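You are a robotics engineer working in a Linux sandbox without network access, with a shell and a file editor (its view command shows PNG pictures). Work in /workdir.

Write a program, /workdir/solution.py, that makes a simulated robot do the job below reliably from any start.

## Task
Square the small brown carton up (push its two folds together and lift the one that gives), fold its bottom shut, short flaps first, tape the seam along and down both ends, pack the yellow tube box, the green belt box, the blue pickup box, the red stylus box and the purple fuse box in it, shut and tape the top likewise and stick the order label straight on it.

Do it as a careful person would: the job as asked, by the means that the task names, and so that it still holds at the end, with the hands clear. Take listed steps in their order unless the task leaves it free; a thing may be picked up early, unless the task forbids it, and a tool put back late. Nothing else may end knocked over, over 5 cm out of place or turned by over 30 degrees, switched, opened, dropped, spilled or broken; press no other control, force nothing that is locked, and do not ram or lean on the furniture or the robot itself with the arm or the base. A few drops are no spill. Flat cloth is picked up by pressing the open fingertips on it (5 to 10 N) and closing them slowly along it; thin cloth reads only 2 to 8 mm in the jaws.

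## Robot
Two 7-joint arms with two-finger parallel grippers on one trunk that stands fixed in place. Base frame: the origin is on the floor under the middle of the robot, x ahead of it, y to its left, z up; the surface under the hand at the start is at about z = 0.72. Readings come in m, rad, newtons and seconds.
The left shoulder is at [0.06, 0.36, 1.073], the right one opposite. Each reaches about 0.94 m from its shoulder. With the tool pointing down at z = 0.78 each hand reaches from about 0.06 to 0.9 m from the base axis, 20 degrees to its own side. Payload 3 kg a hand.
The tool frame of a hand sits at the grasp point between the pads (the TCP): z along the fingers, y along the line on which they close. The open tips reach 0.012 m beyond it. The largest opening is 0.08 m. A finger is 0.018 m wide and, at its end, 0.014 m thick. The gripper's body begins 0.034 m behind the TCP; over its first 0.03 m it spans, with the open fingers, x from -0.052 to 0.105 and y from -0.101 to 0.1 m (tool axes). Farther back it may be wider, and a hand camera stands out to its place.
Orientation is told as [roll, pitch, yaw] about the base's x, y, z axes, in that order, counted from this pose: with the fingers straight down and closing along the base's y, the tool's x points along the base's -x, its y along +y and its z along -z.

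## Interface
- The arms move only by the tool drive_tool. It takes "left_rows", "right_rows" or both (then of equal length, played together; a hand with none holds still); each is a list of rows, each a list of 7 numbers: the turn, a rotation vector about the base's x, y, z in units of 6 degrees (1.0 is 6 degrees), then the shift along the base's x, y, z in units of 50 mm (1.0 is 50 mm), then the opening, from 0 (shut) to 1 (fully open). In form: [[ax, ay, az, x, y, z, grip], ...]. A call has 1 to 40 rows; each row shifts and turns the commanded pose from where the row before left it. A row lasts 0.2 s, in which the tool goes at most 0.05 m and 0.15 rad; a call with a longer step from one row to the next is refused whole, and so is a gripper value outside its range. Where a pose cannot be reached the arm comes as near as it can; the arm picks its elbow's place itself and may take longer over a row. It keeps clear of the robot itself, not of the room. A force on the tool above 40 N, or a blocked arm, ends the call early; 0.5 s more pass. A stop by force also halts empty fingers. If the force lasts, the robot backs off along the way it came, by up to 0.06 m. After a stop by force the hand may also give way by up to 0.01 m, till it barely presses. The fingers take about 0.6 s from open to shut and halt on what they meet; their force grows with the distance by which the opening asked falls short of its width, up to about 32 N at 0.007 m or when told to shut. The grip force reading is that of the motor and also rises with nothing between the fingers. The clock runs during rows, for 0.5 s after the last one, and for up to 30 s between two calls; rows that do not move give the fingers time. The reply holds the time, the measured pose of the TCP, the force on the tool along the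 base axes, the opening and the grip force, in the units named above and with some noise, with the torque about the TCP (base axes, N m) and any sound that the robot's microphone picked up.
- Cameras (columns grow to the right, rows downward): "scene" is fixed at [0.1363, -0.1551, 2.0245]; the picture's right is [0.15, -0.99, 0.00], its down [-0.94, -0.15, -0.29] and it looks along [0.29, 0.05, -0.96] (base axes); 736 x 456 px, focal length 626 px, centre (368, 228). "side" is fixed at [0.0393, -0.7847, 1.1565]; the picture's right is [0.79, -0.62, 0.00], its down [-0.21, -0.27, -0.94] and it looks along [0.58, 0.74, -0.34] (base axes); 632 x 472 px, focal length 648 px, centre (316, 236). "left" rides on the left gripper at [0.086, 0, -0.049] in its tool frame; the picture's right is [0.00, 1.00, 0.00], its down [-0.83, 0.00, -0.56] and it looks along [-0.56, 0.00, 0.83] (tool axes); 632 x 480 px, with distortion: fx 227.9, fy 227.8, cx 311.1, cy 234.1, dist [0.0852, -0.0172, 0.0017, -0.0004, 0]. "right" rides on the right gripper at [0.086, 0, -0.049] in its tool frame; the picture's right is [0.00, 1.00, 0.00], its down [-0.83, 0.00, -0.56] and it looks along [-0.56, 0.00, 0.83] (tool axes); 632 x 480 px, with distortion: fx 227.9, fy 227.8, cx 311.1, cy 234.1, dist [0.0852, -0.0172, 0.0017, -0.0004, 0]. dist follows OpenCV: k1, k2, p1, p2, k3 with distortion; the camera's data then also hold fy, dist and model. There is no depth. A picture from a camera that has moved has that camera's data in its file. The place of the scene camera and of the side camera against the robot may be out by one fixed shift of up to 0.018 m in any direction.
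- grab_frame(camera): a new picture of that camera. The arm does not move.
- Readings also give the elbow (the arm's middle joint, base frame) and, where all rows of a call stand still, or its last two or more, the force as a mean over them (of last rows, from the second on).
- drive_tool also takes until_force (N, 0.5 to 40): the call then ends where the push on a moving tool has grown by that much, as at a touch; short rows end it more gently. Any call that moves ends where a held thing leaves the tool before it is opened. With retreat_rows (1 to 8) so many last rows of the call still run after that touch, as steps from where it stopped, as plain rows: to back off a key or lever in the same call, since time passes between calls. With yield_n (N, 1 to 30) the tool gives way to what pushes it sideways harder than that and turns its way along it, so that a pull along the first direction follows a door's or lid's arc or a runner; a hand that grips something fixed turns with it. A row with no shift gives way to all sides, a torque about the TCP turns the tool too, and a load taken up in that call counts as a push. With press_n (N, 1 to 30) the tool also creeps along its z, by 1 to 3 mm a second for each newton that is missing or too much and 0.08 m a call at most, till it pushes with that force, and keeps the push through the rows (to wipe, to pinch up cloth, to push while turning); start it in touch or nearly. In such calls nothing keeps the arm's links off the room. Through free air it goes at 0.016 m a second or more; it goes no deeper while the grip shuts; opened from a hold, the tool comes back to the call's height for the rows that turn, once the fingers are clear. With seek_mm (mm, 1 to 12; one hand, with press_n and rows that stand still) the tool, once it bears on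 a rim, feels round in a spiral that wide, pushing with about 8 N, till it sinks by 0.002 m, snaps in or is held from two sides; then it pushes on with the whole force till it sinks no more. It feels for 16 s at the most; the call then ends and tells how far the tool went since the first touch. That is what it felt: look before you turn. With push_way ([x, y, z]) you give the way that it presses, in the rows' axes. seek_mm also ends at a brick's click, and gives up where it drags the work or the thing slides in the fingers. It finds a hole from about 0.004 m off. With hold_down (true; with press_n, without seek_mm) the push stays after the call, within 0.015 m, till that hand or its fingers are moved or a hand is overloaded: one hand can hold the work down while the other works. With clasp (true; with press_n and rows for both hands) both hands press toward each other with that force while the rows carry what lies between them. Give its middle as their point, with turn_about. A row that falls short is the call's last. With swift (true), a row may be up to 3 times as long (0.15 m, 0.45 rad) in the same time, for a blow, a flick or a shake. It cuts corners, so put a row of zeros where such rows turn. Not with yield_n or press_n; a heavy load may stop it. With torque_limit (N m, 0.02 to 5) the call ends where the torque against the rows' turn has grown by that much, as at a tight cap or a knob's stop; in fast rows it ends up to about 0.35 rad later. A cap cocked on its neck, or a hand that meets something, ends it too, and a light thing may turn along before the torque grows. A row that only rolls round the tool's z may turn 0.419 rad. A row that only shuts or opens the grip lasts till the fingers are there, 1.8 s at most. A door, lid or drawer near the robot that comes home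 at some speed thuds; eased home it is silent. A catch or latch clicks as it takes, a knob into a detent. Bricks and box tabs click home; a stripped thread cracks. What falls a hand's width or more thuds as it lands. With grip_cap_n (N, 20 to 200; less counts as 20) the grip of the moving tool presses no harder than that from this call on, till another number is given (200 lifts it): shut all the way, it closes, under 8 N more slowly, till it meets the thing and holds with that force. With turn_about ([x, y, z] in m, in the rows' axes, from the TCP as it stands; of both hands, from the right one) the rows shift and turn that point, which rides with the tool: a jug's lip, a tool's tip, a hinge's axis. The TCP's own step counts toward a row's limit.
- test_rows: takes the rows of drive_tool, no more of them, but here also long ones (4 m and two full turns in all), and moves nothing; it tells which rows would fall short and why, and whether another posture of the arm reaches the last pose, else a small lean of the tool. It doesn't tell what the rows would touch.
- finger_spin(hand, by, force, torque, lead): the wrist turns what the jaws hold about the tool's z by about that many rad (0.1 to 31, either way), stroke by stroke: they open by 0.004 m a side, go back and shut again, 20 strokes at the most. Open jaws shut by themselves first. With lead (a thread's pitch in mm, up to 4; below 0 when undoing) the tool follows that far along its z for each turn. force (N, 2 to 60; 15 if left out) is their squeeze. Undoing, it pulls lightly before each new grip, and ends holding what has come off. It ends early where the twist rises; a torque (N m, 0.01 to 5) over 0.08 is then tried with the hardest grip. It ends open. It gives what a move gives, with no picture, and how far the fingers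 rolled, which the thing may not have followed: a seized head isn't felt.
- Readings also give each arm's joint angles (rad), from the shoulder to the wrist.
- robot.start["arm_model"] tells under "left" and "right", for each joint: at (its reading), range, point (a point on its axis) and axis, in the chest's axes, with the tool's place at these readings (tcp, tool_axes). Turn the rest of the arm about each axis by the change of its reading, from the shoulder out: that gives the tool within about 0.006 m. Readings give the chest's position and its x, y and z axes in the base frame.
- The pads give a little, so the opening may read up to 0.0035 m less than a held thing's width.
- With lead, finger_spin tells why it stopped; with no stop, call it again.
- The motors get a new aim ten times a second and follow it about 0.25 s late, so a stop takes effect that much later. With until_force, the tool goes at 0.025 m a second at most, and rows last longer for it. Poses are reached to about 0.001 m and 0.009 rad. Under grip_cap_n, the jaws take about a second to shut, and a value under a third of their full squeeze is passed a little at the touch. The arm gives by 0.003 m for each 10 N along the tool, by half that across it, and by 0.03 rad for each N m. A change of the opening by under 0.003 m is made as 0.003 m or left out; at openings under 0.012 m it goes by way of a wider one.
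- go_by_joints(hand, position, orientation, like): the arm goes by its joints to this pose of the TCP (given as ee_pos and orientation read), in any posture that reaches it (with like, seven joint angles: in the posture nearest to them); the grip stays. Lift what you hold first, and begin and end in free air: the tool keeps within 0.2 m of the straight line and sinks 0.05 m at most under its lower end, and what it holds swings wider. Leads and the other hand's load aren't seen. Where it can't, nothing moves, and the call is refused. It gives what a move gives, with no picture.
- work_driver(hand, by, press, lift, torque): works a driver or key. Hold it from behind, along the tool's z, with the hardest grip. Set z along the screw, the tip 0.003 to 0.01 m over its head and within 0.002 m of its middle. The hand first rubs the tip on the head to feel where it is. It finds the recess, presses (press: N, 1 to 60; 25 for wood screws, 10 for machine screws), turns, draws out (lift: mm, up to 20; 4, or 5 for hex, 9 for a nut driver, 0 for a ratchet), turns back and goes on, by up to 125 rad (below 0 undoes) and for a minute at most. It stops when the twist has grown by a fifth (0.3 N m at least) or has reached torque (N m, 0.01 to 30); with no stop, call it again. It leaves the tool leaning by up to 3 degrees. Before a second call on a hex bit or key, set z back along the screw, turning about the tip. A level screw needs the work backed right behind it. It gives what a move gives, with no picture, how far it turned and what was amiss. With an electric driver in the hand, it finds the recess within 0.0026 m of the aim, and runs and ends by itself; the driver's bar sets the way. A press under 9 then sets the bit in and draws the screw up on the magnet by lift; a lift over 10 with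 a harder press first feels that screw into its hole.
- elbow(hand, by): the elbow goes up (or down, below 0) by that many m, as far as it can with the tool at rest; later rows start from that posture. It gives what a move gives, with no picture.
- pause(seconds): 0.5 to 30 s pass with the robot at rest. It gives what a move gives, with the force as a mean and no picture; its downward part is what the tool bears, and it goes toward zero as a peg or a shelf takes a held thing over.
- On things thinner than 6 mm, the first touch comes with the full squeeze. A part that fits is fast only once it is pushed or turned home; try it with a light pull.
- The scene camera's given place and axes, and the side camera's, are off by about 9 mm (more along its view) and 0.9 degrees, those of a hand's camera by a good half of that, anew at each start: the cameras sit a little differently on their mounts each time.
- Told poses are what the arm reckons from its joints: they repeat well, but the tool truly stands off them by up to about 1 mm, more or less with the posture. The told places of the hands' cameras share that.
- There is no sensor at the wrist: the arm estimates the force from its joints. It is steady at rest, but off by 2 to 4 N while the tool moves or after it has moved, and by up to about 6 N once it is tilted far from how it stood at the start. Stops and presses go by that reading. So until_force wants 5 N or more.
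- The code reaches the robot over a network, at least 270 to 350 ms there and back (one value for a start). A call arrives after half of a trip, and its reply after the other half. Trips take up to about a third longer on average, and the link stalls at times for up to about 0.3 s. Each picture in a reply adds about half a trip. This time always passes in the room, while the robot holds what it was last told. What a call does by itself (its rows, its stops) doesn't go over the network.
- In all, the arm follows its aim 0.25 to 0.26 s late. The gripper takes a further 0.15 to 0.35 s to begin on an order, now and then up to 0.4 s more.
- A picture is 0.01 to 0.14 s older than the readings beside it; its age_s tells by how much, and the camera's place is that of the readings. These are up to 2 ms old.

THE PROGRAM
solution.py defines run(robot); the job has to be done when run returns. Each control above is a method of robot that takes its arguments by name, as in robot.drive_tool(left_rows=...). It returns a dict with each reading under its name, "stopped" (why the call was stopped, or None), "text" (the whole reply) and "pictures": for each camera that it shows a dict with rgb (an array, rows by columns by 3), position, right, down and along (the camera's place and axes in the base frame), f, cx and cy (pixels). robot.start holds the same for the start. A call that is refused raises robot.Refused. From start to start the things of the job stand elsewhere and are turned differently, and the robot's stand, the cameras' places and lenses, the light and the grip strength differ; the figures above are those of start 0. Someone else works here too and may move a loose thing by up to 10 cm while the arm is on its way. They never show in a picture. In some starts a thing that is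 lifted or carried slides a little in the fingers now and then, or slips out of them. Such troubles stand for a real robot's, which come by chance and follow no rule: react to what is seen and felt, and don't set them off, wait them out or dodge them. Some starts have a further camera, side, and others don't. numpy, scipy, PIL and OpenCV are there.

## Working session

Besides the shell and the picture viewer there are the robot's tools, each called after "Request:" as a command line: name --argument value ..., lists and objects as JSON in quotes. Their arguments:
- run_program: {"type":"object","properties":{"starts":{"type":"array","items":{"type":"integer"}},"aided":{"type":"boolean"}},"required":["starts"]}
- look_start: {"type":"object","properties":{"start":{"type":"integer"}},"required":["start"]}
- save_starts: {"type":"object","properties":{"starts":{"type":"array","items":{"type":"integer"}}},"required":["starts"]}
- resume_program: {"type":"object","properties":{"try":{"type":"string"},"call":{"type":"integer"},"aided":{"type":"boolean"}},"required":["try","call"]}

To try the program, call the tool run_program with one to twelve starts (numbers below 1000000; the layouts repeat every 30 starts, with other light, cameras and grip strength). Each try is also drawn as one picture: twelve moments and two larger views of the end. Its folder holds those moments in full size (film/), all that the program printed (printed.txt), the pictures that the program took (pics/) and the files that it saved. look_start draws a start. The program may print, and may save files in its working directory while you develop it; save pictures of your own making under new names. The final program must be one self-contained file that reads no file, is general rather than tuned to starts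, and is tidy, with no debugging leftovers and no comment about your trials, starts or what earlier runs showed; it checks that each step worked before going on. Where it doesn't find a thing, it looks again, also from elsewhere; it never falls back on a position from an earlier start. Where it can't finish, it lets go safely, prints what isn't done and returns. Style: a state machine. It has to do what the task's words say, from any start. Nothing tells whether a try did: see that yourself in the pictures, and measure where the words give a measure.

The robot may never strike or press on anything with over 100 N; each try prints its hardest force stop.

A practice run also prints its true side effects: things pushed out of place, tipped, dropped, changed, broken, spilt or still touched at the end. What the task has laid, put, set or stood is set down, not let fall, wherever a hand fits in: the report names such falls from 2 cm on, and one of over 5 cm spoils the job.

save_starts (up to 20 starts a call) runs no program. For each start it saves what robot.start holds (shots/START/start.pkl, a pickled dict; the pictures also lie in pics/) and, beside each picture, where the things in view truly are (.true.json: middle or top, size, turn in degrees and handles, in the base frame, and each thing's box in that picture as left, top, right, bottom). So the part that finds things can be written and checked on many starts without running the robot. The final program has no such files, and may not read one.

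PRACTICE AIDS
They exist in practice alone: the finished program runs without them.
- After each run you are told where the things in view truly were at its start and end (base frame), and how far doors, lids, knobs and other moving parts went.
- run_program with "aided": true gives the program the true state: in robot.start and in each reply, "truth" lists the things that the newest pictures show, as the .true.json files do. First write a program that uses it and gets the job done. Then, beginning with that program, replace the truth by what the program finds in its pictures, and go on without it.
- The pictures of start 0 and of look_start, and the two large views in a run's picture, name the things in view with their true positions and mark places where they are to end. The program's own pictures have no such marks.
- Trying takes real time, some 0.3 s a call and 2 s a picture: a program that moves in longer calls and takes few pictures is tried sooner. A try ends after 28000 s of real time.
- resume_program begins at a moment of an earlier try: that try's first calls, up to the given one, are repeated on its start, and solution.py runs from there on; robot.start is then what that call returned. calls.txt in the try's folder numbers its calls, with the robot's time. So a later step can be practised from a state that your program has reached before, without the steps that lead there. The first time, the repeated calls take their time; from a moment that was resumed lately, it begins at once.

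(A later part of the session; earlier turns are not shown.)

```bash
cd /workdir; cat src/00_head.py src/10_arms.py src/20_things.py
```

```text
"""Erect, pack, tape and label a small carton with two arms.

The job is a state machine. After each action both hand cameras look at the carton, a model of it
is fitted to the pictures, and what is seen decides the next state. Lengths are in metres, angles
in degrees, and places in the robot's base frame unless told otherwise.
"""
import functools
import itertools
import math
from collections import Counter
from contextlib import suppress
from dataclasses import dataclass, replace
from operator import itemgetter

import cv2
import numpy as np
from scipy.spatial.transform import Rotation

HANDS = ("left", "right")
X, Y, Z = np.eye(3)
TABLE_TOP, BOARD_TOP = 0.72, 0.73
FIRST = itemgetter(0)


# ------------------------------------------------------------------------------------ geometry

def vec(*values):
    return np.array(values, float)


def unit(v):
    return v / np.linalg.norm(v)


def sincos(angle):
    return math.sin(math.radians(angle)), math.cos(math.radians(angle))


def azimuth(angle):
    """The level unit vector at this angle from the base's x axis."""
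    s, c = sincos(angle)
    return vec(c, s, 0)


def bearing(v):
    """The angle of a vector about the vertical."""
    return math.degrees(math.atan2(v[1], v[0]))


def wrap(angle, period=360):
    return (angle + period / 2) % period - period / 2


def turn(rotvec):
    """The matrix of a rotation vector in radians."""
    return cv2.Rodrigues(np.asarray(rotvec, float))[0]


def rot(axis, angle):
    return turn(unit(axis) * math.radians(angle))


def rotvec(R):
    return Rotation.from_matrix(R).as_rotvec()


def frame(z, x):
    """Right-handed axes with this z, and with x as near as can be to the one given."""
    z = unit(z)
    x = unit(x - z * (x @ z))
    return np.column_stack([x, np.cross(z, x), z])


def ramp(value, low, high):
    return np.clip((value - low) / (high - low), 0, 1)


CORNERS = np.array(list(itertools.product((-1, 1), repeat=3)), float)


@functools.lru_cache(maxsize=None)
def cuboid_edges(size):
    """Spots along the edges of a cuboid, each with its tangent and the normals of its two faces."""
    spots = []
    for k, s, t in itertools.product(range(3), (-1, 1), (-1, 1)):
        along, first, second = np.roll(np.eye(3), -k, axis=0) * vec(1, s, t)[:, None]
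        count = min(40, int(size[k] / 0.005))
        spots += [((first + second + along * share) * size / 2, along, first, second)
                  for share in np.linspace(-1, 1, count + 2)[1:-1]]
    return np.array(spots)


@dataclass
class Block:
    """A cuboid, or just a frame: middle, axes (as columns) and edge lengths."""
    p: np.ndarray
    R: np.ndarray
    size: np.ndarray = None

    def point(self, x, y, z):
        return self.p + self.R @ vec(x, y, z)

    def part(self, middle, size):
        return Block(self.point(*middle), self.R, vec(*size))

    def corners(self):
        return self.p + (CORNERS * self.size / 2) @ self.R.T

    def edges(self):
        spots = cuboid_edges(tuple(self.size)) @ self.R.T
        spots[:, 0] += self.p
        return spots

    def distance(self, points):
        """Distance of each point from the surface, negative inside."""
        d = np.abs((points - self.p) @ self.R) - self.size / 2
        return np.linalg.norm(np.maximum(d, 0), axis=-1) + np.minimum(d.max(axis=-1), 0)

    def entry(self, eye, points):
        """Where rays from an eye enter the block: 1 at their points, infinite if they miss it."""
        start, way = (eye - self.p) @ self.R, (points - eye) @ self.R + 1e-12
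        near, far = (-self.size / 2 - start) / way, (self.size / 2 - start) / way
        enter, leave = np.minimum(near, far).max(axis=-1), np.maximum(near, far).min(axis=-1)
        return np.where((0 < enter) & (enter < leave), enter, np.inf)


class Disc(Block):
    """A flat round face in its frame's x-y plane, as wide as its block."""

    def edges(self):
        spokes = [azimuth(angle) for angle in range(0, 360, 6)]
        spots = np.array([(out * self.size[0] / 2, np.cross(Z, out), Z + out / 99, out / 99 - Z)
                          for out in spokes]) @ self.R.T
        spots[:, 0] += self.p
        return spots

    def entry(self, eye, points):
        return np.full(len(points), np.inf)


# ---------------------------------------------------------------------------------------- arms

OPEN, SHUT = 0.08, 0.0
FAST, SLOW, GENTLE = 0.24, 0.1, 0.02    # tool speeds in m/s
LIGHT_GRIP, TAPING_GRIP, FULL_GRIP = 20, 30, 200    # limits of the squeeze in newtons
FINGER_TIP = 0.012                      # beyond the grasp point
FINGER_EDGE = 0.009                     # half a finger's width
ROW_TIME, ROW_TURN, ROWS_PER_CALL = 0.2, 0.145, 40
PLAIN_POSTURE = [0.0, 0.0, 0.0, 2.2, 0.0, 0.9, 0.0]
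ELBOW_AHEAD = [1.2, 0.6, 0.2, 2.1, -1.6, 1.3, 0.8]      # for the left hand pointing forward


class Trouble(Exception):
    """A step did not go as it should."""


class OutOfReach(Trouble):
    """An arm could not follow its path."""


@dataclass
class Pose:
    """An aim for one hand, the speed to it, and the time to stay there."""
    p: np.ndarray
    R: np.ndarray
    opening: float = None
    speed: float = FAST
    wait: float = 0.0

    def __add__(self, shift):
        return replace(self, p=self.p + shift)

    def __sub__(self, shift):
        return replace(self, p=self.p - shift)

    def but(self, **changes):
        return replace(self, **changes)

    def back(self, distance):
        """The pose drawn back along the fingers."""
        return self - self.R[:, 2] * distance

    def at_height(self, z):
        return self + Z * (z - self.p[2])


def tip(point, R, opening=None, x=0.0, y=0.0, **how):
    """The pose that puts the spot (x, y) of the fingertips' plane on a point."""
    return Pose(point - R @ vec(x, y, FINGER_TIP), R, opening, **how)


def downward(camera_side, lean=0):
    """Axes of a hand that points down and leans toward the side on which its camera is."""
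    s, c = sincos(lean)
    return frame(-Z * c - camera_side * s, camera_side)


def heading(hand, R):
    """The turn of a hand about the vertical, counted the way its wrist can go."""
    middle = -60 if hand == "left" else 60
    return middle + wrap(bearing(-R[:, 0]) - middle)


class Arms:
    """Drives the hands through lists of poses and keeps the latest readings."""

    def __init__(self, robot):
        self.robot = robot
        self.reading = dict(robot.start)
        self.aim = {}
        self.heard = ""         # the sounds during the last move
        for hand in HANDS:
            self.aim[hand] = self.pose(hand).but(opening=self.width(hand))

    def pose(self, hand):
        R = Rotation.from_euler("xyz", self.reading[hand + "_orientation"]).as_matrix()
        return Pose(vec(*self.reading[hand + "_ee_pos"]), R @ downward(-X))

    def width(self, hand):
        return self.reading[hand + "_gripper_width"]

    def holds(self, hand):
        """Whether a hand that was told to shut has something between its fingers."""
        return self.aim[hand].opening == SHUT and self.width(hand) > 0.0015

    def settle(self, *hands):
        """Count the next rows from the measured pose; only for hands that touch nothing."""
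        for hand in hands:
            self.aim[hand] = self.pose(hand).but(opening=self.aim[hand].opening)

    def move(self, left=None, right=None, **options):
        """Play the paths side by side; None in a path keeps that hand where it is.

        Returns True if a touch asked for by until_force ended the move.
        """
        paths = {hand: path for hand, path in zip(HANDS, (left, right)) if path}
        rows, goal = self._rows(paths)
        self.heard = ""
        for first in range(0, len(rows[next(iter(paths))]), ROWS_PER_CALL):
            last = first + ROWS_PER_CALL
            part = {hand + "_rows": rows[hand][first:last] for hand in paths}
            reply = self._call(self.robot.drive_tool, **part, **options)
            missed = "out of reach" in reply["text"] and any(
                np.linalg.norm(self.aim[hand].p + np.sum(rows[hand][:last], axis=0)[3:6] * 0.05
                               - self.pose(hand).p) > 0.008 for hand in paths)
            if reply["stopped"] or missed:
                for hand in paths:
                    squeezing = self.reading[hand + "_grasp_force"] > 5
                    self.aim[hand].opening = SHUT if squeezing else self.width(hand)
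                self.settle(*paths)
                if "until_force" in options and "as was asked" in str(reply["stopped"]):
                    return True
                raise Trouble(reply["stopped"]) if reply["stopped"] else OutOfReach(
                    "a pose was out of reach")
        self.aim.update(goal)
        return False

    def travel(self, left=None, right=None, elbow_swing=0.35):
        """Take empty hands through free air, and leave their arms in a plain posture."""
        poses = {hand: pose for hand, pose in zip(HANDS, (left, right)) if pose}
        with suppress(OutOfReach):
            self.move(**{hand: [pose] for hand, pose in poses.items()})
        for hand, pose in poses.items():
            joints = self.reading[hand + "_joint angles"]
            wound = abs(joints[2]) > elbow_swing or abs(joints[4]) > 1.5 or joints[5] < 0.1
            if wound or np.linalg.norm(self.pose(hand).p - pose.p) > 0.01:
                try:
                    self.unwind(hand, pose)
                except OutOfReach:      # too cramped here: do it in the open space at the side
                    aside = vec(0.5, 0.4 if hand == "left" else -0.4, 1.1)
                    with suppress(OutOfReach):
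                        self.move(**{hand: [Pose(aside, self.aim[hand].R)]})
                    self.unwind(hand, Pose(aside, downward(-X)))
                    self.move(**{hand: [pose]})
        self.settle(*poses)

    def hold_down(self, force):
        """Let the left hand press down on what it touches, till it is moved again."""
        self.move([self.aim["left"].but(wait=0.8)], press_n=force, push_way=[0, 0, -1], hold_down=True)

    def reaches(self, hand, path):
        """Whether the hand can follow a path from where it is."""
        rows = self._rows({hand: path})[0][hand][:ROWS_PER_CALL]
        try:
            return "every row is in reach" in self.robot.test_rows(**{hand + "_rows": rows})["text"]
        except self.robot.Refused:
            return False

    def unwind(self, hand, pose, like=PLAIN_POSTURE):
        """Go through free air to a pose, with the joints as near as can be to given angles."""
        angles = Rotation.from_matrix(pose.R @ downward(-X).T).as_euler("xyz")
        reply = self._call(self.robot.go_by_joints, hand=hand, position=pose.p.tolist(),
                           orientation=angles.tolist(), like=like)
        self.settle(hand)
        if reply["stopped"]:
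            raise Trouble(reply["stopped"])

    def _call(self, control, **arguments):
        try:
            reply = control(**arguments)
        except self.robot.Refused as refusal:
            raise OutOfReach(f"a move was refused: {refusal}") from refusal
        self.reading.update(reply)
        self.heard += "".join(line for line in reply["text"].splitlines() if line.startswith("heard"))
        return reply

    def _rows(self, paths):
        """The rows for some paths, and the aims at which they end."""
        now = {hand: self.aim[hand] for hand in paths}
        rows = {hand: [] for hand in paths}
        for goals in itertools.zip_longest(*paths.values()):
            legs = {hand: Leg(hand, now[hand], goal or now[hand].but(wait=0))
                    for hand, goal in zip(paths, goals)}
            count = max(leg.count for leg in legs.values())
            still = round(max(leg.goal.wait for leg in legs.values()) / ROW_TIME)
            for hand, leg in legs.items():
                rows[hand] += leg.rows(count, still)
                now[hand] = leg.goal.but(speed=FAST, wait=0)
        return rows, now


class Leg:
    """The straight way of one hand from a pose to the next."""

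    def __init__(self, hand, start, goal):
        self.start = start
        self.goal = goal if goal.opening is not None else goal.but(opening=start.opening)
        self.shift = goal.p - start.p
        self.swing = np.zeros(3)
        if max(start.R[2, 2], goal.R[2, 2]) < -0.7:
            swing = heading(hand, goal.R) - heading(hand, start.R)
            if abs(swing) > 120:        # the shortest turn may be one that the wrist cannot make
                self.swing = Z * math.radians(swing)
        self.rest = rotvec(turn(-self.swing) @ goal.R @ start.R.T)
        angle = np.linalg.norm(self.swing + self.rest)
        self.count = max(1, math.ceil(np.linalg.norm(self.shift) / (goal.speed * ROW_TIME) - 1e-6),
                         math.ceil(angle / ROW_TURN))

    def rows(self, count, still):
        grip = float(np.clip(self.goal.opening / OPEN, 0, 1))
        turned = [turn(self.swing * f) @ turn(self.rest * f) for f in np.linspace(0, 1, count + 1)]
        shift = (self.shift / count / 0.05).tolist()
        rows = [(np.degrees(rotvec(b @ a.T)) / 6).round(9).tolist() + shift + [grip]
                for a, b in zip(turned, turned[1:])]
        return rows + [[0.0] * 6 + [grip]] * still


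# -------------------------------------------------------------------------------------- things

LENGTH, WIDTH, HEIGHT = 0.2, 0.135, 0.086   # of the carton, between its creases
CARD, FLAP = 0.0035, 0.068
LONG_HINGE, SHORT_HINGE = 0.069, 0.102      # the flaps' hinges, from the carton's middle
SHORT_DROP = 0.004                          # the short flaps hinge lower than the long ones
FOLDED = 70                                 # a flap that is seen beyond this angle is shut
ALL_SHUT = (90, 90, 90, 90)

# How the carton's own axes (across the seam, along it, toward the end in work) lie at yaw 0.
POSTURES = {"lying": rot(Y, -90), "inverted": np.eye(3), "on end": rot(X, -90),
            "upright": np.eye(3)}


@dataclass
class Carton:
    """The carton as last seen. Flat, it is a lying carton with a skew of nearly 90 degrees.

    The flaps are those of the end in work, in the order near, far, left, right: 0 is straight
    up, 90 shut and -90 spread outward.
    """
    posture: str
    x: float
    y: float
    yaw: float
    skew: float = 0.0
    flaps: tuple = (0.0, 0.0, 0.0, 0.0)

    @property
    def R(self):
        return rot(Z, self.yaw) @ POSTURES[self.posture]

    @property
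    def middle(self):
        above_board = {"lying": CARD + WIDTH / 2 * sincos(self.skew)[1],
                       "inverted": FLAP + HEIGHT / 2 + 0.0005,
                       "on end": LENGTH / 2 + CARD + 0.0005,
                       "upright": HEIGHT / 2 + 0.002}[self.posture]
        return vec(self.x, self.y, BOARD_TOP + above_board)

    @property
    def left(self):
        return azimuth(self.yaw + (90 if self.posture == "lying" else 0))

    @property
    def near(self):
        return np.cross(Z, self.left)

    @property
    def rim(self):
        """Height of the long flaps' hinges while the carton stands."""
        return self.middle[2] + HEIGHT / 2

    def point(self, left=0.0, near=0.0, up=0.0):
        """A point counted from the middle of the rim."""
        return vec(self.x, self.y, self.rim + up) + self.left * left + self.near * near

    def panels(self):
        """Walls and flaps, as blocks."""
        s, c = sincos(self.skew)
        slant, middle, R = vec(c, -s, 0), self.middle, self.R
        below = 0.0 if self.posture in ("lying", "inverted") else 90.0
        blocks = []
        for k, angle in enumerate(self.flaps):
            side = 1 - 2 * (k % 2)
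            if k < 2:
                crease, outward = Y * LENGTH / 2, np.cross(Z, slant)
                span, half_height = WIDTH, HEIGHT / 2 - SHORT_DROP
            else:
                crease, outward, span, half_height = slant * WIDTH / 2, X, LENGTH, HEIGHT / 2
            outward = outward * side
            wall, along = crease * side + outward * CARD / 2, np.cross(Z, outward)
            blocks.append(Block(middle + R @ wall, R @ frame(Z, along),
                                vec(span + CARD, CARD, 2 * half_height)))
            for end, bend in ((1, angle), (-1, below)):
                s, c = sincos(bend)
                way = Z * end * c - outward * s
                centre = wall + Z * end * half_height + way * FLAP / 2
                blocks.append(Block(middle + R @ centre, R @ frame(way, along),
                                    vec(span - CARD, CARD, FLAP)))
        return blocks


@dataclass
class Item:
    """A box to pack and its place in the carton."""
    colour: tuple       # its hue, how far off that may be, and the least saturation
    size: tuple         # along the seam, across it and upward when packed
    near: float         # its middle, along the seam
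    left: float         # and across it
    base: float = 0.0   # height of the box that it lies on

    def lies_flat(self, box):
        return abs(box.size[2] - self.size[2]) < 0.002


RED = (7, 16, 0.45)
ITEMS = {
    "yellow tube box": Item((83, 11, 0.6), (0.085, 0.034, 0.034), -0.050, 0.008),
    "green belt box": Item((141, 16, 0.44), (0.075, 0.045, 0.022), -0.050, 0.008, base=0.034),
    "blue pickup box": Item((232, 30, 0.22), (0.048, 0.048, 0.034), 0.057, 0.004),
    "red stylus box": Item(RED, (0.030, 0.036, 0.026), 0.012, -0.012),
    "purple fuse box": Item((302, 24, 0.22), (0.055, 0.030, 0.022), 0.057, 0.004, base=0.034),
}
GUN_HEIGHT = 0.044      # of the tape gun's own frame, just above its handle, where it lies
HUB = vec(-0.065, -0.026, 0.01)             # in that frame
ROLL_CORE = vec(0.0637, -0.027, -0.0145)    # in the tool's axes while the right hand holds the gun
ROLLER = vec(0.17, 0.0345, 0.01)            # the middle of its axle, likewise
LABEL_SIZE = vec(0.09, 0.06, 0.0004)
BOARD_SIZE = vec(0.33, 0.78, BOARD_TOP - TABLE_TOP)


def gun_parts(gun):
    """The red hub and handle of the tape gun, given its frame."""
    return [Disc(gun.point(*HUB), gun.R, vec(0.0714, 0.0714, 0)),
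            gun.part((0.063, 0.0005, -0.014), (0.122, 0.021, 0.024))]


def furniture(board):
    """The fixed things that a hand has to keep off, given the frame of the board's top."""
    return [Block(board.point(0, 0, -0.005), board.R, BOARD_SIZE),
            Block(board.point(0.2, 0, -0.03), board.R, vec(0.84, 1.3, 0.04)),            # table
            Block(board.point(0.101, -0.208, 0.0375), board.R, vec(0.118, 0.12, 0.075)),  # feeder
            Block(board.point(0.275, 0, 0.121), board.R @ rot(Y, 35), vec(0.012, 0.42, 0.32))]
```

```bash
cd /workdir; cat src/40_grasps.py src/50_paths.py
```

```text
# -------------------------------------------------------------------------------------- grasps

LEFT_SHOULDER = vec(0.06, 0.36, 1.073)
SPARE_OPENING = 0.018


def surface_points(middle, size, spacing=0.012):
    """Points all over a block that lies along the axes."""
    grids = [np.linspace(-s / 2, s / 2, max(2, int(s / spacing) + 1)) for s in size]
    points = np.array(list(itertools.product(*grids)))
    return points[np.isclose(np.abs(points), np.divide(size, 2)).any(axis=1)] + middle


HAND_POINTS = np.vstack([
    surface_points((0, 0, -0.05), (0.042, 0.204, 0.032)),
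    surface_points((0, 0, -0.1), (0.06, 0.204, 0.068), 0.02),
    surface_points((-0.041, 0, -0.062), (0.022, 0.04, 0.048)),
    surface_points((0.093, 0, -0.06), (0.036, 0.036, 0.036)),
    surface_points((0, 0, -0.2), (0.1, 0.1, 0.14), 0.03)])
FINGER_POINTS = np.vstack([surface_points((0, 0.007, 0), (0.018, 0.014, 0.024), 0.007),
                           surface_points((0, 0.0135, -0.023), (0.018, 0.027, 0.022), 0.009)])


def clearance(pose, obstacles):
    """How far the hand stays from the obstacles, at a pose and on its way there and away."""
    finger = FINGER_POINTS + Y * pose.opening / 2
    points = np.vstack([HAND_POINTS, finger, finger * vec(1, -1, 1)]) @ pose.R.T
    places = (pose, pose.back(0.025), pose.back(0.06), pose + Z * 0.03)
    points = np.vstack([points + place.p for place in places])
    return min(block.distance(points).min() for block in obstacles)


def stretch(pose):
    """How far from the shoulder the left wrist has to be for a pose."""
    wrist = pose.back(0.207).p - LEFT_SHOULDER
    along = wrist @ pose.R[:, 2]
    return math.hypot(along, np.linalg.norm(wrist - along * pose.R[:, 2]) - 0.088)


def effort(pose, obstacles):
    """How awkward a pose is for the left hand, or None if it cannot be taken."""
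    twist = abs(heading("left", pose.R) + 60 - bearing(pose.p - LEFT_SHOULDER))
    if twist > 150 or max(stretch(pose), stretch(pose + Z * 0.1)) > 0.705:
        return None
    room = clearance(pose, obstacles)
    if room < 0.002:
        return None
    return twist / 180 + max(0, stretch(pose) - 0.66) * 20 + max(0, 0.008 - room) * 200


@dataclass
class Grip:
    """A way to hold a box, told in the box's own axes so that it holds wherever the box is.

    With a roll or a yaw the jaws meet the box askew and straighten it as they shut. A box that
    lies on the wrong face is set down leaning, so that it falls on the right one.
    """
    quarter_turns: int
    depth: float
    offset: float = 0.0     # of the fingers from the box's middle, toward the camera
    pitch: float = 0.0
    roll: float = 0.0
    yaw: float = 0.0
    lean: tuple = (0.0, 0.0, 0.0)       # a rotation vector

    def width(self, box):
        return box.size[1 - self.quarter_turns % 2]

    def oddness(self):
        return (abs(self.offset) * 20 - self.depth * 120 + abs(self.pitch) / 40 + abs(self.roll) / 12
                + abs(self.yaw) / 15)

    def pose(self, box):
        width, (s, c) = self.width(box), sincos(abs(self.yaw))
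        depth = self.depth + width / 2 * sincos(abs(self.roll))[0]
        R = box.R @ downward(azimuth(90 * self.quarter_turns + self.yaw))
        point = box.point(0, 0, box.size[2] / 2 - depth) + R[:, 0] * self.offset
        R = R @ rot(Y, self.pitch) @ rot(X, self.roll)
        return tip(point, R, (width + 2 * FINGER_EDGE * s) / c + SPARE_OPENING)


def packing_reach(item):
    """Where along the seam the hand goes for an item, clear of both standing short flaps."""
    return math.copysign(np.clip(abs(item.near), 0.017, 0.043), item.near)


def packing_grips(box, item):
    """The grips with which a box can go straight into its place."""
    depth = 0.012 if item.base else 0.007 + (item.size[2] - 0.026) / 2
    offset = abs(item.near) - abs(packing_reach(item))
    grips = [Grip(k, depth, offset) for k in range(4)]
    return [grip for grip in grips if abs(grip.width(box) - item.size[1]) < 0.002]


def turning_grips(box, item):
    """The grips with which a box can be tipped over on to the face on which it is packed."""
    short = int(np.argmin(np.abs(box.size[:2] - item.size[2])))
    lean = (Y, X)[short] * (math.atan2(box.size[short], box.size[2]) + 0.22)
    floor = [Block(-Z, np.eye(3), vec(2, 2, 2))]
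    grips = [Grip(k, depth, pitch=pitch, lean=tuple(lean * way)) for k, depth, pitch, way
             in itertools.product(range(4), (0.014, 0.009), (0, -18, 18, -35, 35), (1, -1))]
    return [grip for grip in grips if grip.pose(box).opening <= OPEN
            and clearance(grip.pose(resting(np.zeros(3), turn(grip.lean), box.size)), floor) > 0.003]


def resting(point, R, size):
    """A box with these axes that stands on a level floor, with its middle over a point of it."""
    return Block(point + Z * (np.abs(R[2]) @ size / 2), R, size)


def moving_grips(box):
    """All grips with which a box can be put somewhere else."""
    grips = [Grip(k, depth, end * (box.size[k % 2] / 2 - 0.014), pitch, roll, yaw)
             for k, depth, end, pitch, roll, yaw in itertools.product(
                 range(4), (0.014, 0.009), (0, -1, 1), (0, -18, 18, -35, 35, -50, 50),
                 range(-30, 31, 10), (0, -13, 13))]
    return [grip for grip in grips if grip.pose(box).opening <= OPEN]


def ranked(grips, box, obstacles):
    """The best grips that the left hand can take, the easiest first."""
    near = [block for block in obstacles if block.distance(box.p) < 0.25]
    costs = ((effort(grip.pose(box), near), grip) for grip in sorted(grips, key=Grip.oddness))
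    costs = ((cost + grip.oddness(), grip) for cost, grip in costs if cost is not None)
    return [grip for _, grip in sorted(itertools.islice(costs, 40), key=FIRST)]


# --------------------------------------------------------------------------------------- paths

def lookout(carton, side, distance=0.15):
    """The pose from which the hand on one side (1 left, -1 right) sees the whole carton."""
    point = carton.point(side * distance)
    point[2] = max(0.98, 2 * carton.middle[2] - BOARD_TOP + (0.135 if carton.posture == "inverted"
                                                             else 0.2))
    return Pose(point, downward(carton.left * side, 20 + (distance - 0.15) * 60), OPEN)


def carried(pose, start, end, R=np.eye(3), **how):
    """The pose of a hand that has taken a point of what it holds elsewhere and turned it by R."""
    return Pose(end + R @ (pose.p - start), R @ pose.R, **how)


def squaring_paths(carton):
    """Both hands push the folds together, the right one lifts its fold and bends it past square.

    Card springs back, so the fold is held well beyond the square for a while.
    """
    Q, begin = rot(Z, carton.yaw), max(2.0, 90 - carton.skew)
    fold = vec(carton.x, carton.y, BOARD_TOP) - Q @ Y * (LENGTH + WIDTH * sincos(begin)[1]) / 2

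    def squeeze(angle):
        return np.interp(angle, [5, 10, 20, 40, 70], [0.0105, 0.007, 0.004, 0.002, 0.001])

    def pusher(angle, push):
        lean, z = np.clip(angle - 16, 0, 42), np.interp(angle, [20, 50], [0.0025, 0.0035])
        s, c = sincos(lean)
        heel = min(2 * FINGER_EDGE, (0.0065 - z) / max(s, 1e-6)) * c
        y = LENGTH + WIDTH * sincos(angle)[1] + heel - push
        return tip(fold + Q @ vec(0, y, z), Q @ downward(-Y, -lean), SHUT, x=-FINGER_EDGE)

    def pad(y, z, roll):
        R = Q @ rot(X, roll) @ downward(-X)
        return tip(fold + Q @ vec(-0.015, y, CARD + z), R, OPEN, y=-OPEN / 2)

    def lifter(angle, push):
        y = push - np.interp(angle, [2, 70], [0, 0.002])
        return pad(y, WIDTH * sincos(angle)[0] - 0.0017, 12)

    def bender(angle, up):
        s, c = sincos(angle)
        return pad(WIDTH * (sincos(max(71.5, begin + 3))[1] - c), WIDTH * s + up, 3)

    left, right = ([pose + Z * 0.1, pose + Z * 0.012, pose.but(speed=0.02)]
                   for pose in (pusher(begin, -0.005), lifter(begin, -0.005)))
    for angle in [begin] + [a for a in (5, 8, 12, 16, 20, 25, 30, 40, 50, 60, 68) if a > begin]:
        speed = GENTLE if angle == begin else 0.03
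        left.append(pusher(angle, squeeze(angle)).but(speed=speed, wait=0.4 * (angle == begin)))
        right.append(lifter(angle, squeeze(angle)).but(speed=speed))
    last, first = left[-1].but(wait=0, speed=FAST), max(75, begin + 6)
    left += [last + Q @ vec(0, y, z) for y, z in ((0.011, 0), (0.02, 0.01), (0.035, 0.04),
                                                  (0.06, 0.09), (0.08, 0.16))]
    right += [bender(first, -0.005).but(speed=0.015, wait=0.4),
              bender(first + 4, -0.0055).but(speed=GENTLE), bender(92, -0.006).but(speed=0.06)]
    right += [bender(angle, up).but(speed=SLOW)
              for angle, up in ((102, -0.005), (112, -0.004), (124, -0.003))]
    right += [bender(133, -0.002).but(speed=GENTLE, wait=4.0)]
    right += [bender(angle, up).but(speed=SLOW) for angle, up in (
        (125, 0.002), (110, 0.004), (100, 0.008), (90, 0.02), (85, 0.05))]
    return left, right


def short_flap_path(carton, side, end, peak, hold):
    """Fingertips drag a short flap (end 1 near, -1 far) inward by its edge and on past level."""
    along = azimuth(carton.yaw - carton.skew) * side
    inward = -end * side * np.cross(Z, along)
    hinge = carton.point(0, end * SHORT_HINGE, -SHORT_DROP) + along * 0.03
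    begin = carton.flaps[(1 - end) // 2]

    def at(reach, up, **how):
        return tip(hinge + inward * reach + Z * up, downward(along, -12), SHUT, **how)

    def arc(angle, **how):
        s, c = sincos(angle)
        if angle > 90:
            return at(0.048 * s + 0.014, 0.048 * c + 0.002, **how)
        press = np.interp(angle, [40, 70], [0.003, 0])
        return at(FLAP * s - 0.006, FLAP * c + 0.002 - press, **how)

    path = [arc(begin) + Z * 0.04, arc(begin) + Z * 0.011, arc(begin, speed=GENTLE)]
    path += [arc(angle, speed=0.09) for angle in range(-15, 106, 15) if begin + 5 < angle < peak]
    return path + [arc(peak, speed=0.09, wait=hold), arc(100, speed=SLOW), arc(90, speed=SLOW),
                   at(0.058, 0.03, speed=0.15), at(0.058, 0.105)]


def long_flap_push(carton, side, angle, near, radius=0.056, gap=0.0, speed=SLOW):
    """The pose in which a hand leans on the outside of a long flap that stands at this angle."""
    outward, (s, c) = carton.left * side, sincos(angle)
    lean = np.interp(angle, [0, 45], [35, 42])
    way, normal, R = Z * c - outward * s, outward * c + Z * s, downward(outward, lean)
    hinge = carton.point(side * LONG_HINGE, near)
    if angle < -lean:       # the flap's edge rests on the side of the fingers
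        if side < 0:        # turned, so that the low camera keeps off the label feeder
            R = rot(Z, np.interp(angle, [-70, -36], [min(0, 82 - carton.yaw), 0])) @ R
        point = hinge + way * FLAP + normal * 0.002 + outward * gap + R[:, 2] * (FLAP - radius)
        leading = -0.014 * np.sign(round(R[:, 1] @ outward, 3))
        return tip(point, R, SHUT, x=-FINGER_EDGE, y=leading, speed=speed)
    edge = -FINGER_EDGE if angle < 90 - lean else FINGER_EDGE
    return tip(hinge + way * radius + normal * (0.002 + gap), R, 0.028, x=edge, speed=speed)


def sweeping_path(carton, side, end, near):
    """A hand comes in behind a long flap and sweeps it up to an angle; near(angle) tells where."""
    begin = max(-100, carton.flaps[2 + (1 - side) // 2] - 22)
    start = long_flap_push(carton, side, begin, near(begin), gap=0.012 if begin < -50 else 0.004)
    angles = [a for a in (-100, -85, -70, -55, -36, -20, 0, 20, 40) if begin <= a < end] + [end]
    return ([(start + carton.left * side * 0.03 + Z * 0.1).but(speed=FAST),
             (start + carton.left * side * 0.015 + Z * 0.04).but(speed=0.15), start.but(speed=0.08)]
            + [long_flap_push(carton, side, angle, near(angle)) for angle in angles])


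def long_flap_drag(carton, side, angle, down=0.0, speed=0.07):
    """Fingertips on the edge of a long flap: dragging it so does not topple an empty carton."""
    s, c = sincos(angle)
    inward = -carton.left * side
    down += np.interp(angle, [0, 20, 45, 70], [0.0055, 0.005, 0.003, 0])
    hinge = carton.point(side * LONG_HINGE, 0.075 if side > 0 else -0.045, -down)
    if side > 0:
        point = hinge + inward * 0.069 * s + Z * (0.069 * c + 0.002 * s)
        return tip(point, downward(carton.near, 10), SHUT, x=FINGER_EDGE, speed=speed)
    R = downward(-inward, np.interp(angle, [0, 45], [22, 42]))
    if angle < 48:
        return tip(hinge + 0.069 * (inward * s + Z * c), R, SHUT, x=-0.002, speed=speed)
    point = hinge + 0.058 * (inward * s + Z * c) + 0.002 * (Z * s - inward * c)
    return tip(point, R, SHUT, x=FINGER_EDGE, speed=speed)


def dragging_path(carton, side, end):
    """A hand comes down on the edge of a long flap and drags it inward to an angle."""
    begin = min(45, carton.flaps[2 + (1 - side) // 2])
    start = long_flap_drag(carton, side, begin, speed=GENTLE)
    return ([(start + carton.left * side * 0.03 + Z * 0.06).but(speed=FAST),
             (start + Z * 0.03).but(speed=0.15), (start + Z * 0.014).but(speed=0.08),
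             start.but(wait=0.2)]
            + [long_flap_drag(carton, side, angle) for angle in (8, 15, 30, 45, 60, 75, 90)
               if begin < angle <= end])


def seam_pin(carton, angle, up=0.0, **how):
    """The left hand with one finger on the left long flap; at 90 degrees it pins both flaps."""
    s, c = sincos(angle)
    opening = np.interp(angle, [0, 60], [OPEN, 0.048])
    point = carton.point(LONG_HINGE - 0.045 * s + 0.002 * c - opening / 2, 0.078,
                         0.045 * c + 0.002 * s + up)
    return tip(point, downward(carton.near, 10), opening, x=FINGER_EDGE, **how)


def straddling(carton, angle, up=0.0, **how):
    """The left hand with a finger on each long flap while both stand at this angle."""
    s, c = sincos(angle)
    return tip(carton.point(0, 0.078, 0.045 * c + 0.002 * s + up), downward(carton.near, 10),
               2 * (LONG_HINGE - 0.045 * s + 0.002 * c), x=FINGER_EDGE, **how)


def side_pin(carton, up, **how):
    """The left hand on the shut carton, clear of the gun's way and of the robot's trunk."""
    R = downward(carton.left, np.interp(carton.x, [0.42, 0.45], [36, 45]))
    return tip(carton.point(0.052, 0, 0.002 + up), R, OPEN, x=FINGER_EDGE, **how)


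def spreading_path(carton, side):
    """A hand reaches into the carton and bends a long flap far outward, so that it stays level."""
    outward = carton.left * side

    def at(angle, gap=0.0, up=0.0, **how):
        s, c = sincos(angle)
        lean = np.interp(angle, [10, 70], [25, 10])
        radius = np.interp(angle, [0, 45], [0.053, 0.045])
        point = (carton.point(side * LONG_HINGE, 0.02, up) + radius * (outward * s + Z * c)
                 + (0.002 + gap) * (Z * s - outward * c))
        edge = FINGER_EDGE if angle < 90 + lean else -FINGER_EDGE
        return tip(point, downward(outward, lean), SHUT, x=edge, **how)

    begin = min(0, -carton.flaps[2 + (1 - side) // 2])
    return ([at(0, -0.06, 0.1), at(begin, 0.016, 0.05), at(begin, 0.016, speed=SLOW)]
            + [at(angle, speed=0.09) for angle in (begin, 15, 30, 45, 60, 80, 99, 101, 120, 135)]
            + [at(147, speed=0.09, wait=4.0), at(120, speed=0.15), at(101, speed=0.15),
               at(99, 0.01, speed=0.15), at(99, 0.04, speed=0.15), at(99, 0.04, 0.1)])


END_WALL = LENGTH / 2 + CARD + 0.012    # where the roller's axle is when it touches an end


def gun_grasp(gun, roll=5):
    """The open hand at the gun's handle; rolled, its body keeps off the feeder beside it."""
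    return Pose(gun.point(0, 0, -0.005), gun.R @ rot(X, roll) @ downward(-X), 0.044)


def gun_lifting(gun):
    """The hand raises the gun's handle while the board bears its head, till it hangs steeply.

    Lifted level, the gun would swivel between the pads.
    """
    grasp, path = gun_grasp(gun, 0), []
    for angle in (4, 10, 18, 27, 35):
        s, c = sincos(angle)
        path.append(Pose(grasp.p + Z * (0.178 * s + 0.039 * (c - 1)), grasp.R @ rot(Y, -angle),
                         speed=SLOW))
    return path


def gun_pose(carton, slide, near, up, slope, speed=0.05, wait=0.0):
    """The right hand with the gun's roller at a place over the seam and its handle at a slope."""
    s, c = sincos(slope)
    R = frame(carton.left, -(carton.near * c + Z * s))
    R = rot(Z, -carton.skew * np.interp(up, [-0.01, 0.005], [1, 0])) @ R   # flat on the end walls
    return Pose(carton.point(0, near, up + 0.002) - R @ (ROLLER + slide), R, None, speed, wait)
```

```bash
cd /workdir; cat dev/ed.py; cat dev/h_log.py; cat dev/h_cmp.py; cat dev/h_opt.py; cat dev/resume.py; cat tools/s.sh tools/l.sh
```

```text
def sub(f,a,b,n=1):
    f='/workdir/'+f; s=open(f).read(); assert s.count(a)>=1,(f,a); assert n!=1 or s.count(a)==1,(f,a,s.count(a)); open(f,'w').write(s.replace(a,b))
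def between(f,a,b,new):
    f='/workdir/'+f; s=open(f).read(); i=s.index(a); j=s.index(b,i) if b else len(s); open(f,'w').write(s[:i]+new+s[j:])
E,J,P,A,T,G='src/30_eyes.py','src/60_job.py','src/50_paths.py','src/10_arms.py','src/20_things.py','src/40_grasps.py'


# ---- dev: logging, state saving, resuming
import pickle as _pk, base64 as _b64, time as _time
_LOG=open('log.txt','w'); _JOINTS=open('joints.txt','w'); _SAVED=[]; _GRABS=[]; _TRUTH={}
def log(*a): print(*a,file=_LOG,flush=True)
def _flat(o):
    if isinstance(o,(Block,Carton,Pose)): return (type(o).__name__,{k:_flat(v) for k,v in vars(o).items()})
    if isinstance(o,dict): return {k:_flat(v) for k,v in o.items()}
    return o
def _unflat(o):
    if isinstance(o,tuple) and len(o)==2 and o[0] in ('Block','Carton','Pose'): return globals()[o[0]](**{k:_unflat(v) for k,v in o[1].items()})
    if isinstance(o,dict): return {k:_unflat(v) for k,v in o.items()}
    return o
def _angles(T):
    o=[]
    for t in T:
        n=t['name']
        if n=='small brown carton': o.insert(0,f"C{t['centre']}y{t['yaw']:.0f}t{t['tilt']}")
        elif 'now' in t and 'carton' in n: o.append(''.join(w[0] for w in n.split()[3:])+f"{t['now']:.0f}")
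    return ' '.join(sorted(o)).replace(', ',',')
class Spy:
    def __init__(s,robot): s._r=robot; s.start=robot.start; s.Refused=robot.Refused; s.t=robot.start.get('t',0); s.n=0; s.job=None; s.state=''; s.grip=0; s.see(robot.start)
    def see(s,r):
        for t in r.get('truth',[]): _TRUTH[t['name']]=dict(t,seen=s.n)
    def __getattr__(s,name):
        f=getattr(s._r,name)
        def call(**k):
            s.n+=1
            try: r=f(**k)
            except s.Refused as e: log('  #%d'%s.n,name,'REFUSED',e); raise
            s.t=r.get('t',s.t); s.see(r); s.grip=max(s.grip,r.get('right_grasp_force',0))
            if name=='grab_frame':
                j=s.job; _GRABS.append(dict(n=s.n,cam=k['camera'],state=s.state,t=s.t,truth=dict(_TRUTH),carton=_flat(j.carton),aim=_flat(j.arms.aim),packed=list(j.packed),done=set(j.done)))
                _pk.dump(_GRABS,open('grabs.pkl','wb'))
            elif name=='test_rows':
                if 'fall short' in r['text']: log('  #%d'%s.n,'test:',r['text'][:150].replace('\n',' '))
            else:
                extra=[l[:170] for l in r['text'].split('\n') if l.startswith('heard') or 'reach' in l]
                _JOINTS.write('%d %s %s %s %s %s\n'%(s.n,s.state,*[np.round(r[h+k],2).tolist() for k in ('_joint angles','_elbow') for h in HANDS])); _JOINTS.flush()
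                hs=[h for h in HANDS if h+'_rows' in k or k.get('hand')==h]
                log('  #%d t%.0f'%(s.n,s.t),name[:5],*[f"{h[0]}{r[h+'_ee_pos']}F{np.round(r[h+'_wrist_force']).astype(int).tolist()}w{r[h+'_gripper_width']}".replace(', ',',') for h in hs],r['stopped'] or '',*extra,_angles(r.get('truth',[])))
            return r
        return call
_KEEP=('board','carton','boxes','packed','done','gun_home','gun_slide','strips','inspected')
def _traced(name):
    f=getattr(Job,name)
    def g(self):
        spy=self.arms.robot; spy.state=name
        _SAVED.append(dict(n=spy.n,t=spy.t,state=name,aim=_flat(self.arms.aim),eyes=_flat({k:v for k,v in vars(self.eyes).items() if k in('mounts','casts')}),truth=dict(_TRUTH),**{k:_pk.loads(_pk.dumps(_flat(getattr(self,k)))) for k in _KEEP}))
        _pk.dump(_SAVED,open('states.pkl','wb'))
        c=self.carton
        log('[%d] %s t=%.0f'%(len(_SAVED)-1,name,spy.t),c and '%s %.3f %.3f y%.1f s%.0f %s'%(c.posture,c.x,c.y,c.yaw,c.skew,np.round(c.flaps).astype(int)))
        if name==STOP_AT[0] and (STOP_AT[1] is None or c.posture==STOP_AT[1]): raise SystemExit
        try: return f(self)
        except Trouble as e:
            log('  TROUBLE',e); _TROUBLES.append(e)
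            if len(_TROUBLES)>MAX_TROUBLES:
                for cam in ('scene','left','right'): spy.grab_frame(camera=cam)
                print('stop at',name,e); raise SystemExit
            raise
    setattr(Job,name,g)
for _n in 'survey assess clear square stand fold_short fold_long tape inspect_tape tip_over set_upright spread pack label inspect_label shift stow_gun pin inspect_flaps'.split():
    if hasattr(Job,_n): _traced(_n)
_move0=Arms.move
def _move(self,left=None,right=None,**o):
    r=_move0(self,left,right,**o); j=self.robot.job; out=[]
    for h,p in zip(HANDS,(left,right)):
        if p:
            m,a=self.pose(h),self.aim[h]; out.append(h[0]+'e'+str(np.round((m.p-a.p)*1000,1).tolist())+str(np.round(np.degrees(rotvec(m.R@a.R.T)),1).tolist()))
    if j.gun_slide is not None and right:
        m=self.pose('right'); c=j.carton; d=m.p+m.R@(ROLLER+j.gun_slide)-c.point(); g=_TRUTH.get('red tape gun')
        out.append('roller l%.1f n%.1f u%.1f'%(d@c.left*1000,d@c.near*1000,d[2]*1000))
        F=vec(*self.reading['right_wrist_force']); out.append('Fn%.1f Fz%.1f Tz%.2f'%(F@c.near,F[2],vec(*self.reading['right_ft_torque'])@m.R[:,2])); G=self.reading['right_grasp_force']
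        if g and g['seen']==self.robot.n: out.append('gun'+str(np.round((vec(*g['centre'])-m.p)@m.R*1000).astype(int).tolist()))
    log('  #%d ~'%self.robot.n,' '.join(out).replace(', ',','),'G%.0f'%self.reading['right_grasp_force'])
    return r
def _stepwise(self,left=None,right=None,**o):
    if self.robot.state not in STEPWISE or o: return _move(self,left,right,**o)
    for a,b in itertools.zip_longest(left or [],right or []):
        if a or b: _move(self,a and [a],b and [b])
Arms.move=_stepwise; STEPWISE=()
STOP_AT=(None,None); MAX_TROUBLES=0; _TROUBLES=[]; RESUME=None
def run(robot):
    spy=Spy(robot); j=spy.job=Job(spy); first='survey'
    if RESUME:
        S=_pk.loads(_b64.b64decode(RESUME)); first=S['state']; spy.n=S['n']; j.arms.aim=_unflat(S['aim']); vars(j.eyes).update(_unflat(S['eyes']))
        for k,v in S['truth'].items(): _TRUTH.setdefault(k,v)
        for k in _KEEP: setattr(j,k,_unflat(S[k]))
        j.strips=Counter(j.strips)
    try: j.run(first)
    except SystemExit: pass
    log('END t=%.0f grip %s'%(spy.t,spy.grip))


# ---- dev: compare the eyes with the truth
def true_carton(T,e):
    C=T['small brown carton']; f=vec(*C['centre']); W=[t for n,t in T.items() if n.endswith(' wall')]; w=max(W,key=lambda t:t['seen'])
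    th=180-w['now'] if w['name'].endswith('back wall') else w['now']
    posture='lying' if f[2]<0.745 else 'upright' if f[2]<0.79 else 'inverted' if abs(f[2]-0.8415)<0.004 else 'on end'
    if posture=='lying':
        yaw=wrap(C['yaw']+90,180); m=f-azimuth(yaw+90)*0.0675*sincos(th)[1]
        return Carton(posture,m[0],m[1],yaw,90-th)
    y0=e.yaw if e and e.posture!='lying' else 100; yaw=y0+wrap(C['yaw']+90-y0,180); sk=(90-th)*(1 if posture=='inverted' else -1); L=azimuth(yaw); N=np.cross(Z,L)
    c=f+0.069*L-N*0.069*math.tan(math.radians(sk)); fl=list(e.flaps if e else (0,0,0,0)); end='top' if posture=='upright' else 'bottom'
    for n,t in T.items():
        if n.endswith(end+' flap') and t['seen']>=C['seen']-2:
            d=vec(*t['pivot'])-c; a,b=d@N,d@L; fl[(0 if a>0 else 1) if abs(a)>abs(b) else (2 if b>0 else 3)]=t['now']
    if min(fl[2:])>75: fl[:2]=90,90
    return Carton(posture,c[0],c[1],yaw,sk,tuple(fl))
def true_board(T):
    if 'packing job board' in T: t=T['packing job board']; return Block(vec(*t['centre'][:2],0.73),rot(Z,t['yaw']+90))
    return Block(vec(*T['label feeder']['centre'][:2],0.73)-[0.101,-0.208,0],np.eye(3))
def true_box(T,name,board):
    t=T[name]; R=rot(Z,t['yaw']); p=vec(*t['centre'])
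    if 3<t['tilt']<60:
        d=p-board.p; out=X*np.sign(d[0]) if abs(d[0])-0.165>abs(d[1])-0.39 else Y*np.sign(d[1]); R=rot(np.cross(Z,out),t['tilt'])@R
    return Block(p,R,vec(*t['size']))
_SUP=[]
def _rec(name,pick):
    f=globals()[name]
    def g(*a,**k):
        r=f(*a,**k); _SUP.append((name,round(float(pick(r)),2))); return r
    globals()[name]=g
_rec('fit',lambda r:r[1]); _rec('measure_box',lambda r:r[0]); _rec('measure_carton',lambda r:r[0]); _rec('tape_contrast',lambda r:r)
def _sups(name):
    k={'find_box':'measure_box','find_carton':'measure_carton','taped':'tape_contrast'}.get(name,'fit'); v=[s for n,s in _SUP if n==k]
    return [max(v[i:i+2]) for i in range(0,len(v),2)] if name=='taped' else v[:8]
def _watch(name,tell):
    f=getattr(Eyes,name)
    def g(self,*a,**k):
        _SUP.clear(); t0=_time.process_time(); r=f(self,*a,**k)
        try: more=tell(self,r,*a)
        except Exception as e: more=repr(e)
        log('  see',name[:12],_sups(name),'%.0fs'%(_time.process_time()-t0),str(more).replace('np.float64','').replace('array',''))
        return r
    setattr(Eyes,name,g)
def _r(v,k=1): return np.round(np.array(v,float)*k,1).tolist()
def _tc(s,c,v,e,*a):
    if c is None or not _TRUTH: return c
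    t=true_carton(_TRUTH,e); return c.posture,t.posture,_r([c.x-t.x,c.y-t.y],1000),_r([c.yaw-t.yaw,c.skew-t.skew]),np.round(c.flaps).astype(int).tolist(),np.round(t.flaps).astype(int).tolist()
def _tb(s,b,v,n,*a):
    if b is None: return n,None,_TRUTH.get(n,{}).get('centre')
    o=(n[:6],_r(b.p,100),'yaw%.0f'%bearing(b.R[:,0]),'tilt%.0f'%math.degrees(math.acos(min(1,b.R[2,2]))),'h%.3f'%b.size[2])
    t=_TRUTH.get(n); return o+((_r(b.p-t['centre'],1000),t['yaw'],t['tilt']) if t else ())
_watch('find_carton',_tc); _watch('find_box',_tb)
_watch('find_gun',lambda s,g,*a:g and (_r(g.p,1000),_r(np.degrees(rotvec(g.R)))))
_watch('find_gun_slide',lambda s,g:None if g is None else _r(g,1000))
_watch('find_label',lambda s,l,*a:l and _r(l.p,1000))
_watch('shows_inside',lambda s,r,*a:r)
_watch('taped',lambda s,r,*a:r)
_watch('labelled',lambda s,r,v,c:r)

STOP_AT=(None,None); MAX_TROUBLES=8
"""resume.py RUNDIR INDEX [state] -> dev/h_resume.py and the call number"""
import sys,pickle,base64,glob,re
d=glob.glob('/workdir/runs/'+sys.argv[1]+'*')[0]; S=pickle.load(open(d+'/states.pkl','rb'))[int(sys.argv[2])]
if len(sys.argv)>3: S['state']=sys.argv[3]
open('/workdir/dev/h_resume.py','w').write("\nRESUME=%r\n"%base64.b64encode(pickle.dumps(S)))
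L=open(d+'/calls.txt').read().strip().split('\n')
last=int(re.findall(r'\d+',L[-1])[0]); total=max(int(x) for x in re.findall(r'#(\d+)',open(d+'/log.txt').read()))
print(d,S['state'],'n',S['n'],'t',S['t']); print(*[l[:100] for l in L if re.search(r'\b%s'%re.escape('%.1f'%S['t'])[:-1],l)],sep='\n')
#!/bin/bash
for d in /workdir/runs/$1*; do echo "== ${d##*/}"; grep -v '^  #' $d/log.txt | grep -v '\] assess' | cut -c1-${2:-130}; done
#!/bin/bash
# l.sh RUN from to : compact log lines
python3 - "$@" <<'P'
import sys,re,glob
d=glob.glob('/workdir/runs/'+sys.argv[1]+'*')[0]; a,b=int(sys.argv[2]),int(sys.argv[3]); w=int(sys.argv[4]) if len(sys.argv)>4 else 230
T=re.sub(r'\n  #\d+ ~',' |',open(d+'/log.txt').read()); n=0
for l in T.split('\n'):
    m=re.match(r'  #(\d+)',l)
    if m: n=int(m[1])
    if a<=n<=b:
        l=re.sub(r' [a-z]{2,3}-?\d+(?= |$)',lambda m:m[0] if re.match(r' ([bf][bt]f|[lr][bt]f)',m[0]) and len(sys.argv)>5 else '',l); l=re.sub(r'[lr]e\[[^]]*\]\[[^]]*\] ?','',l); l=l.replace('0.','.').replace(' drive','').replace('  ',' ')
        print(l[:w])
P
```

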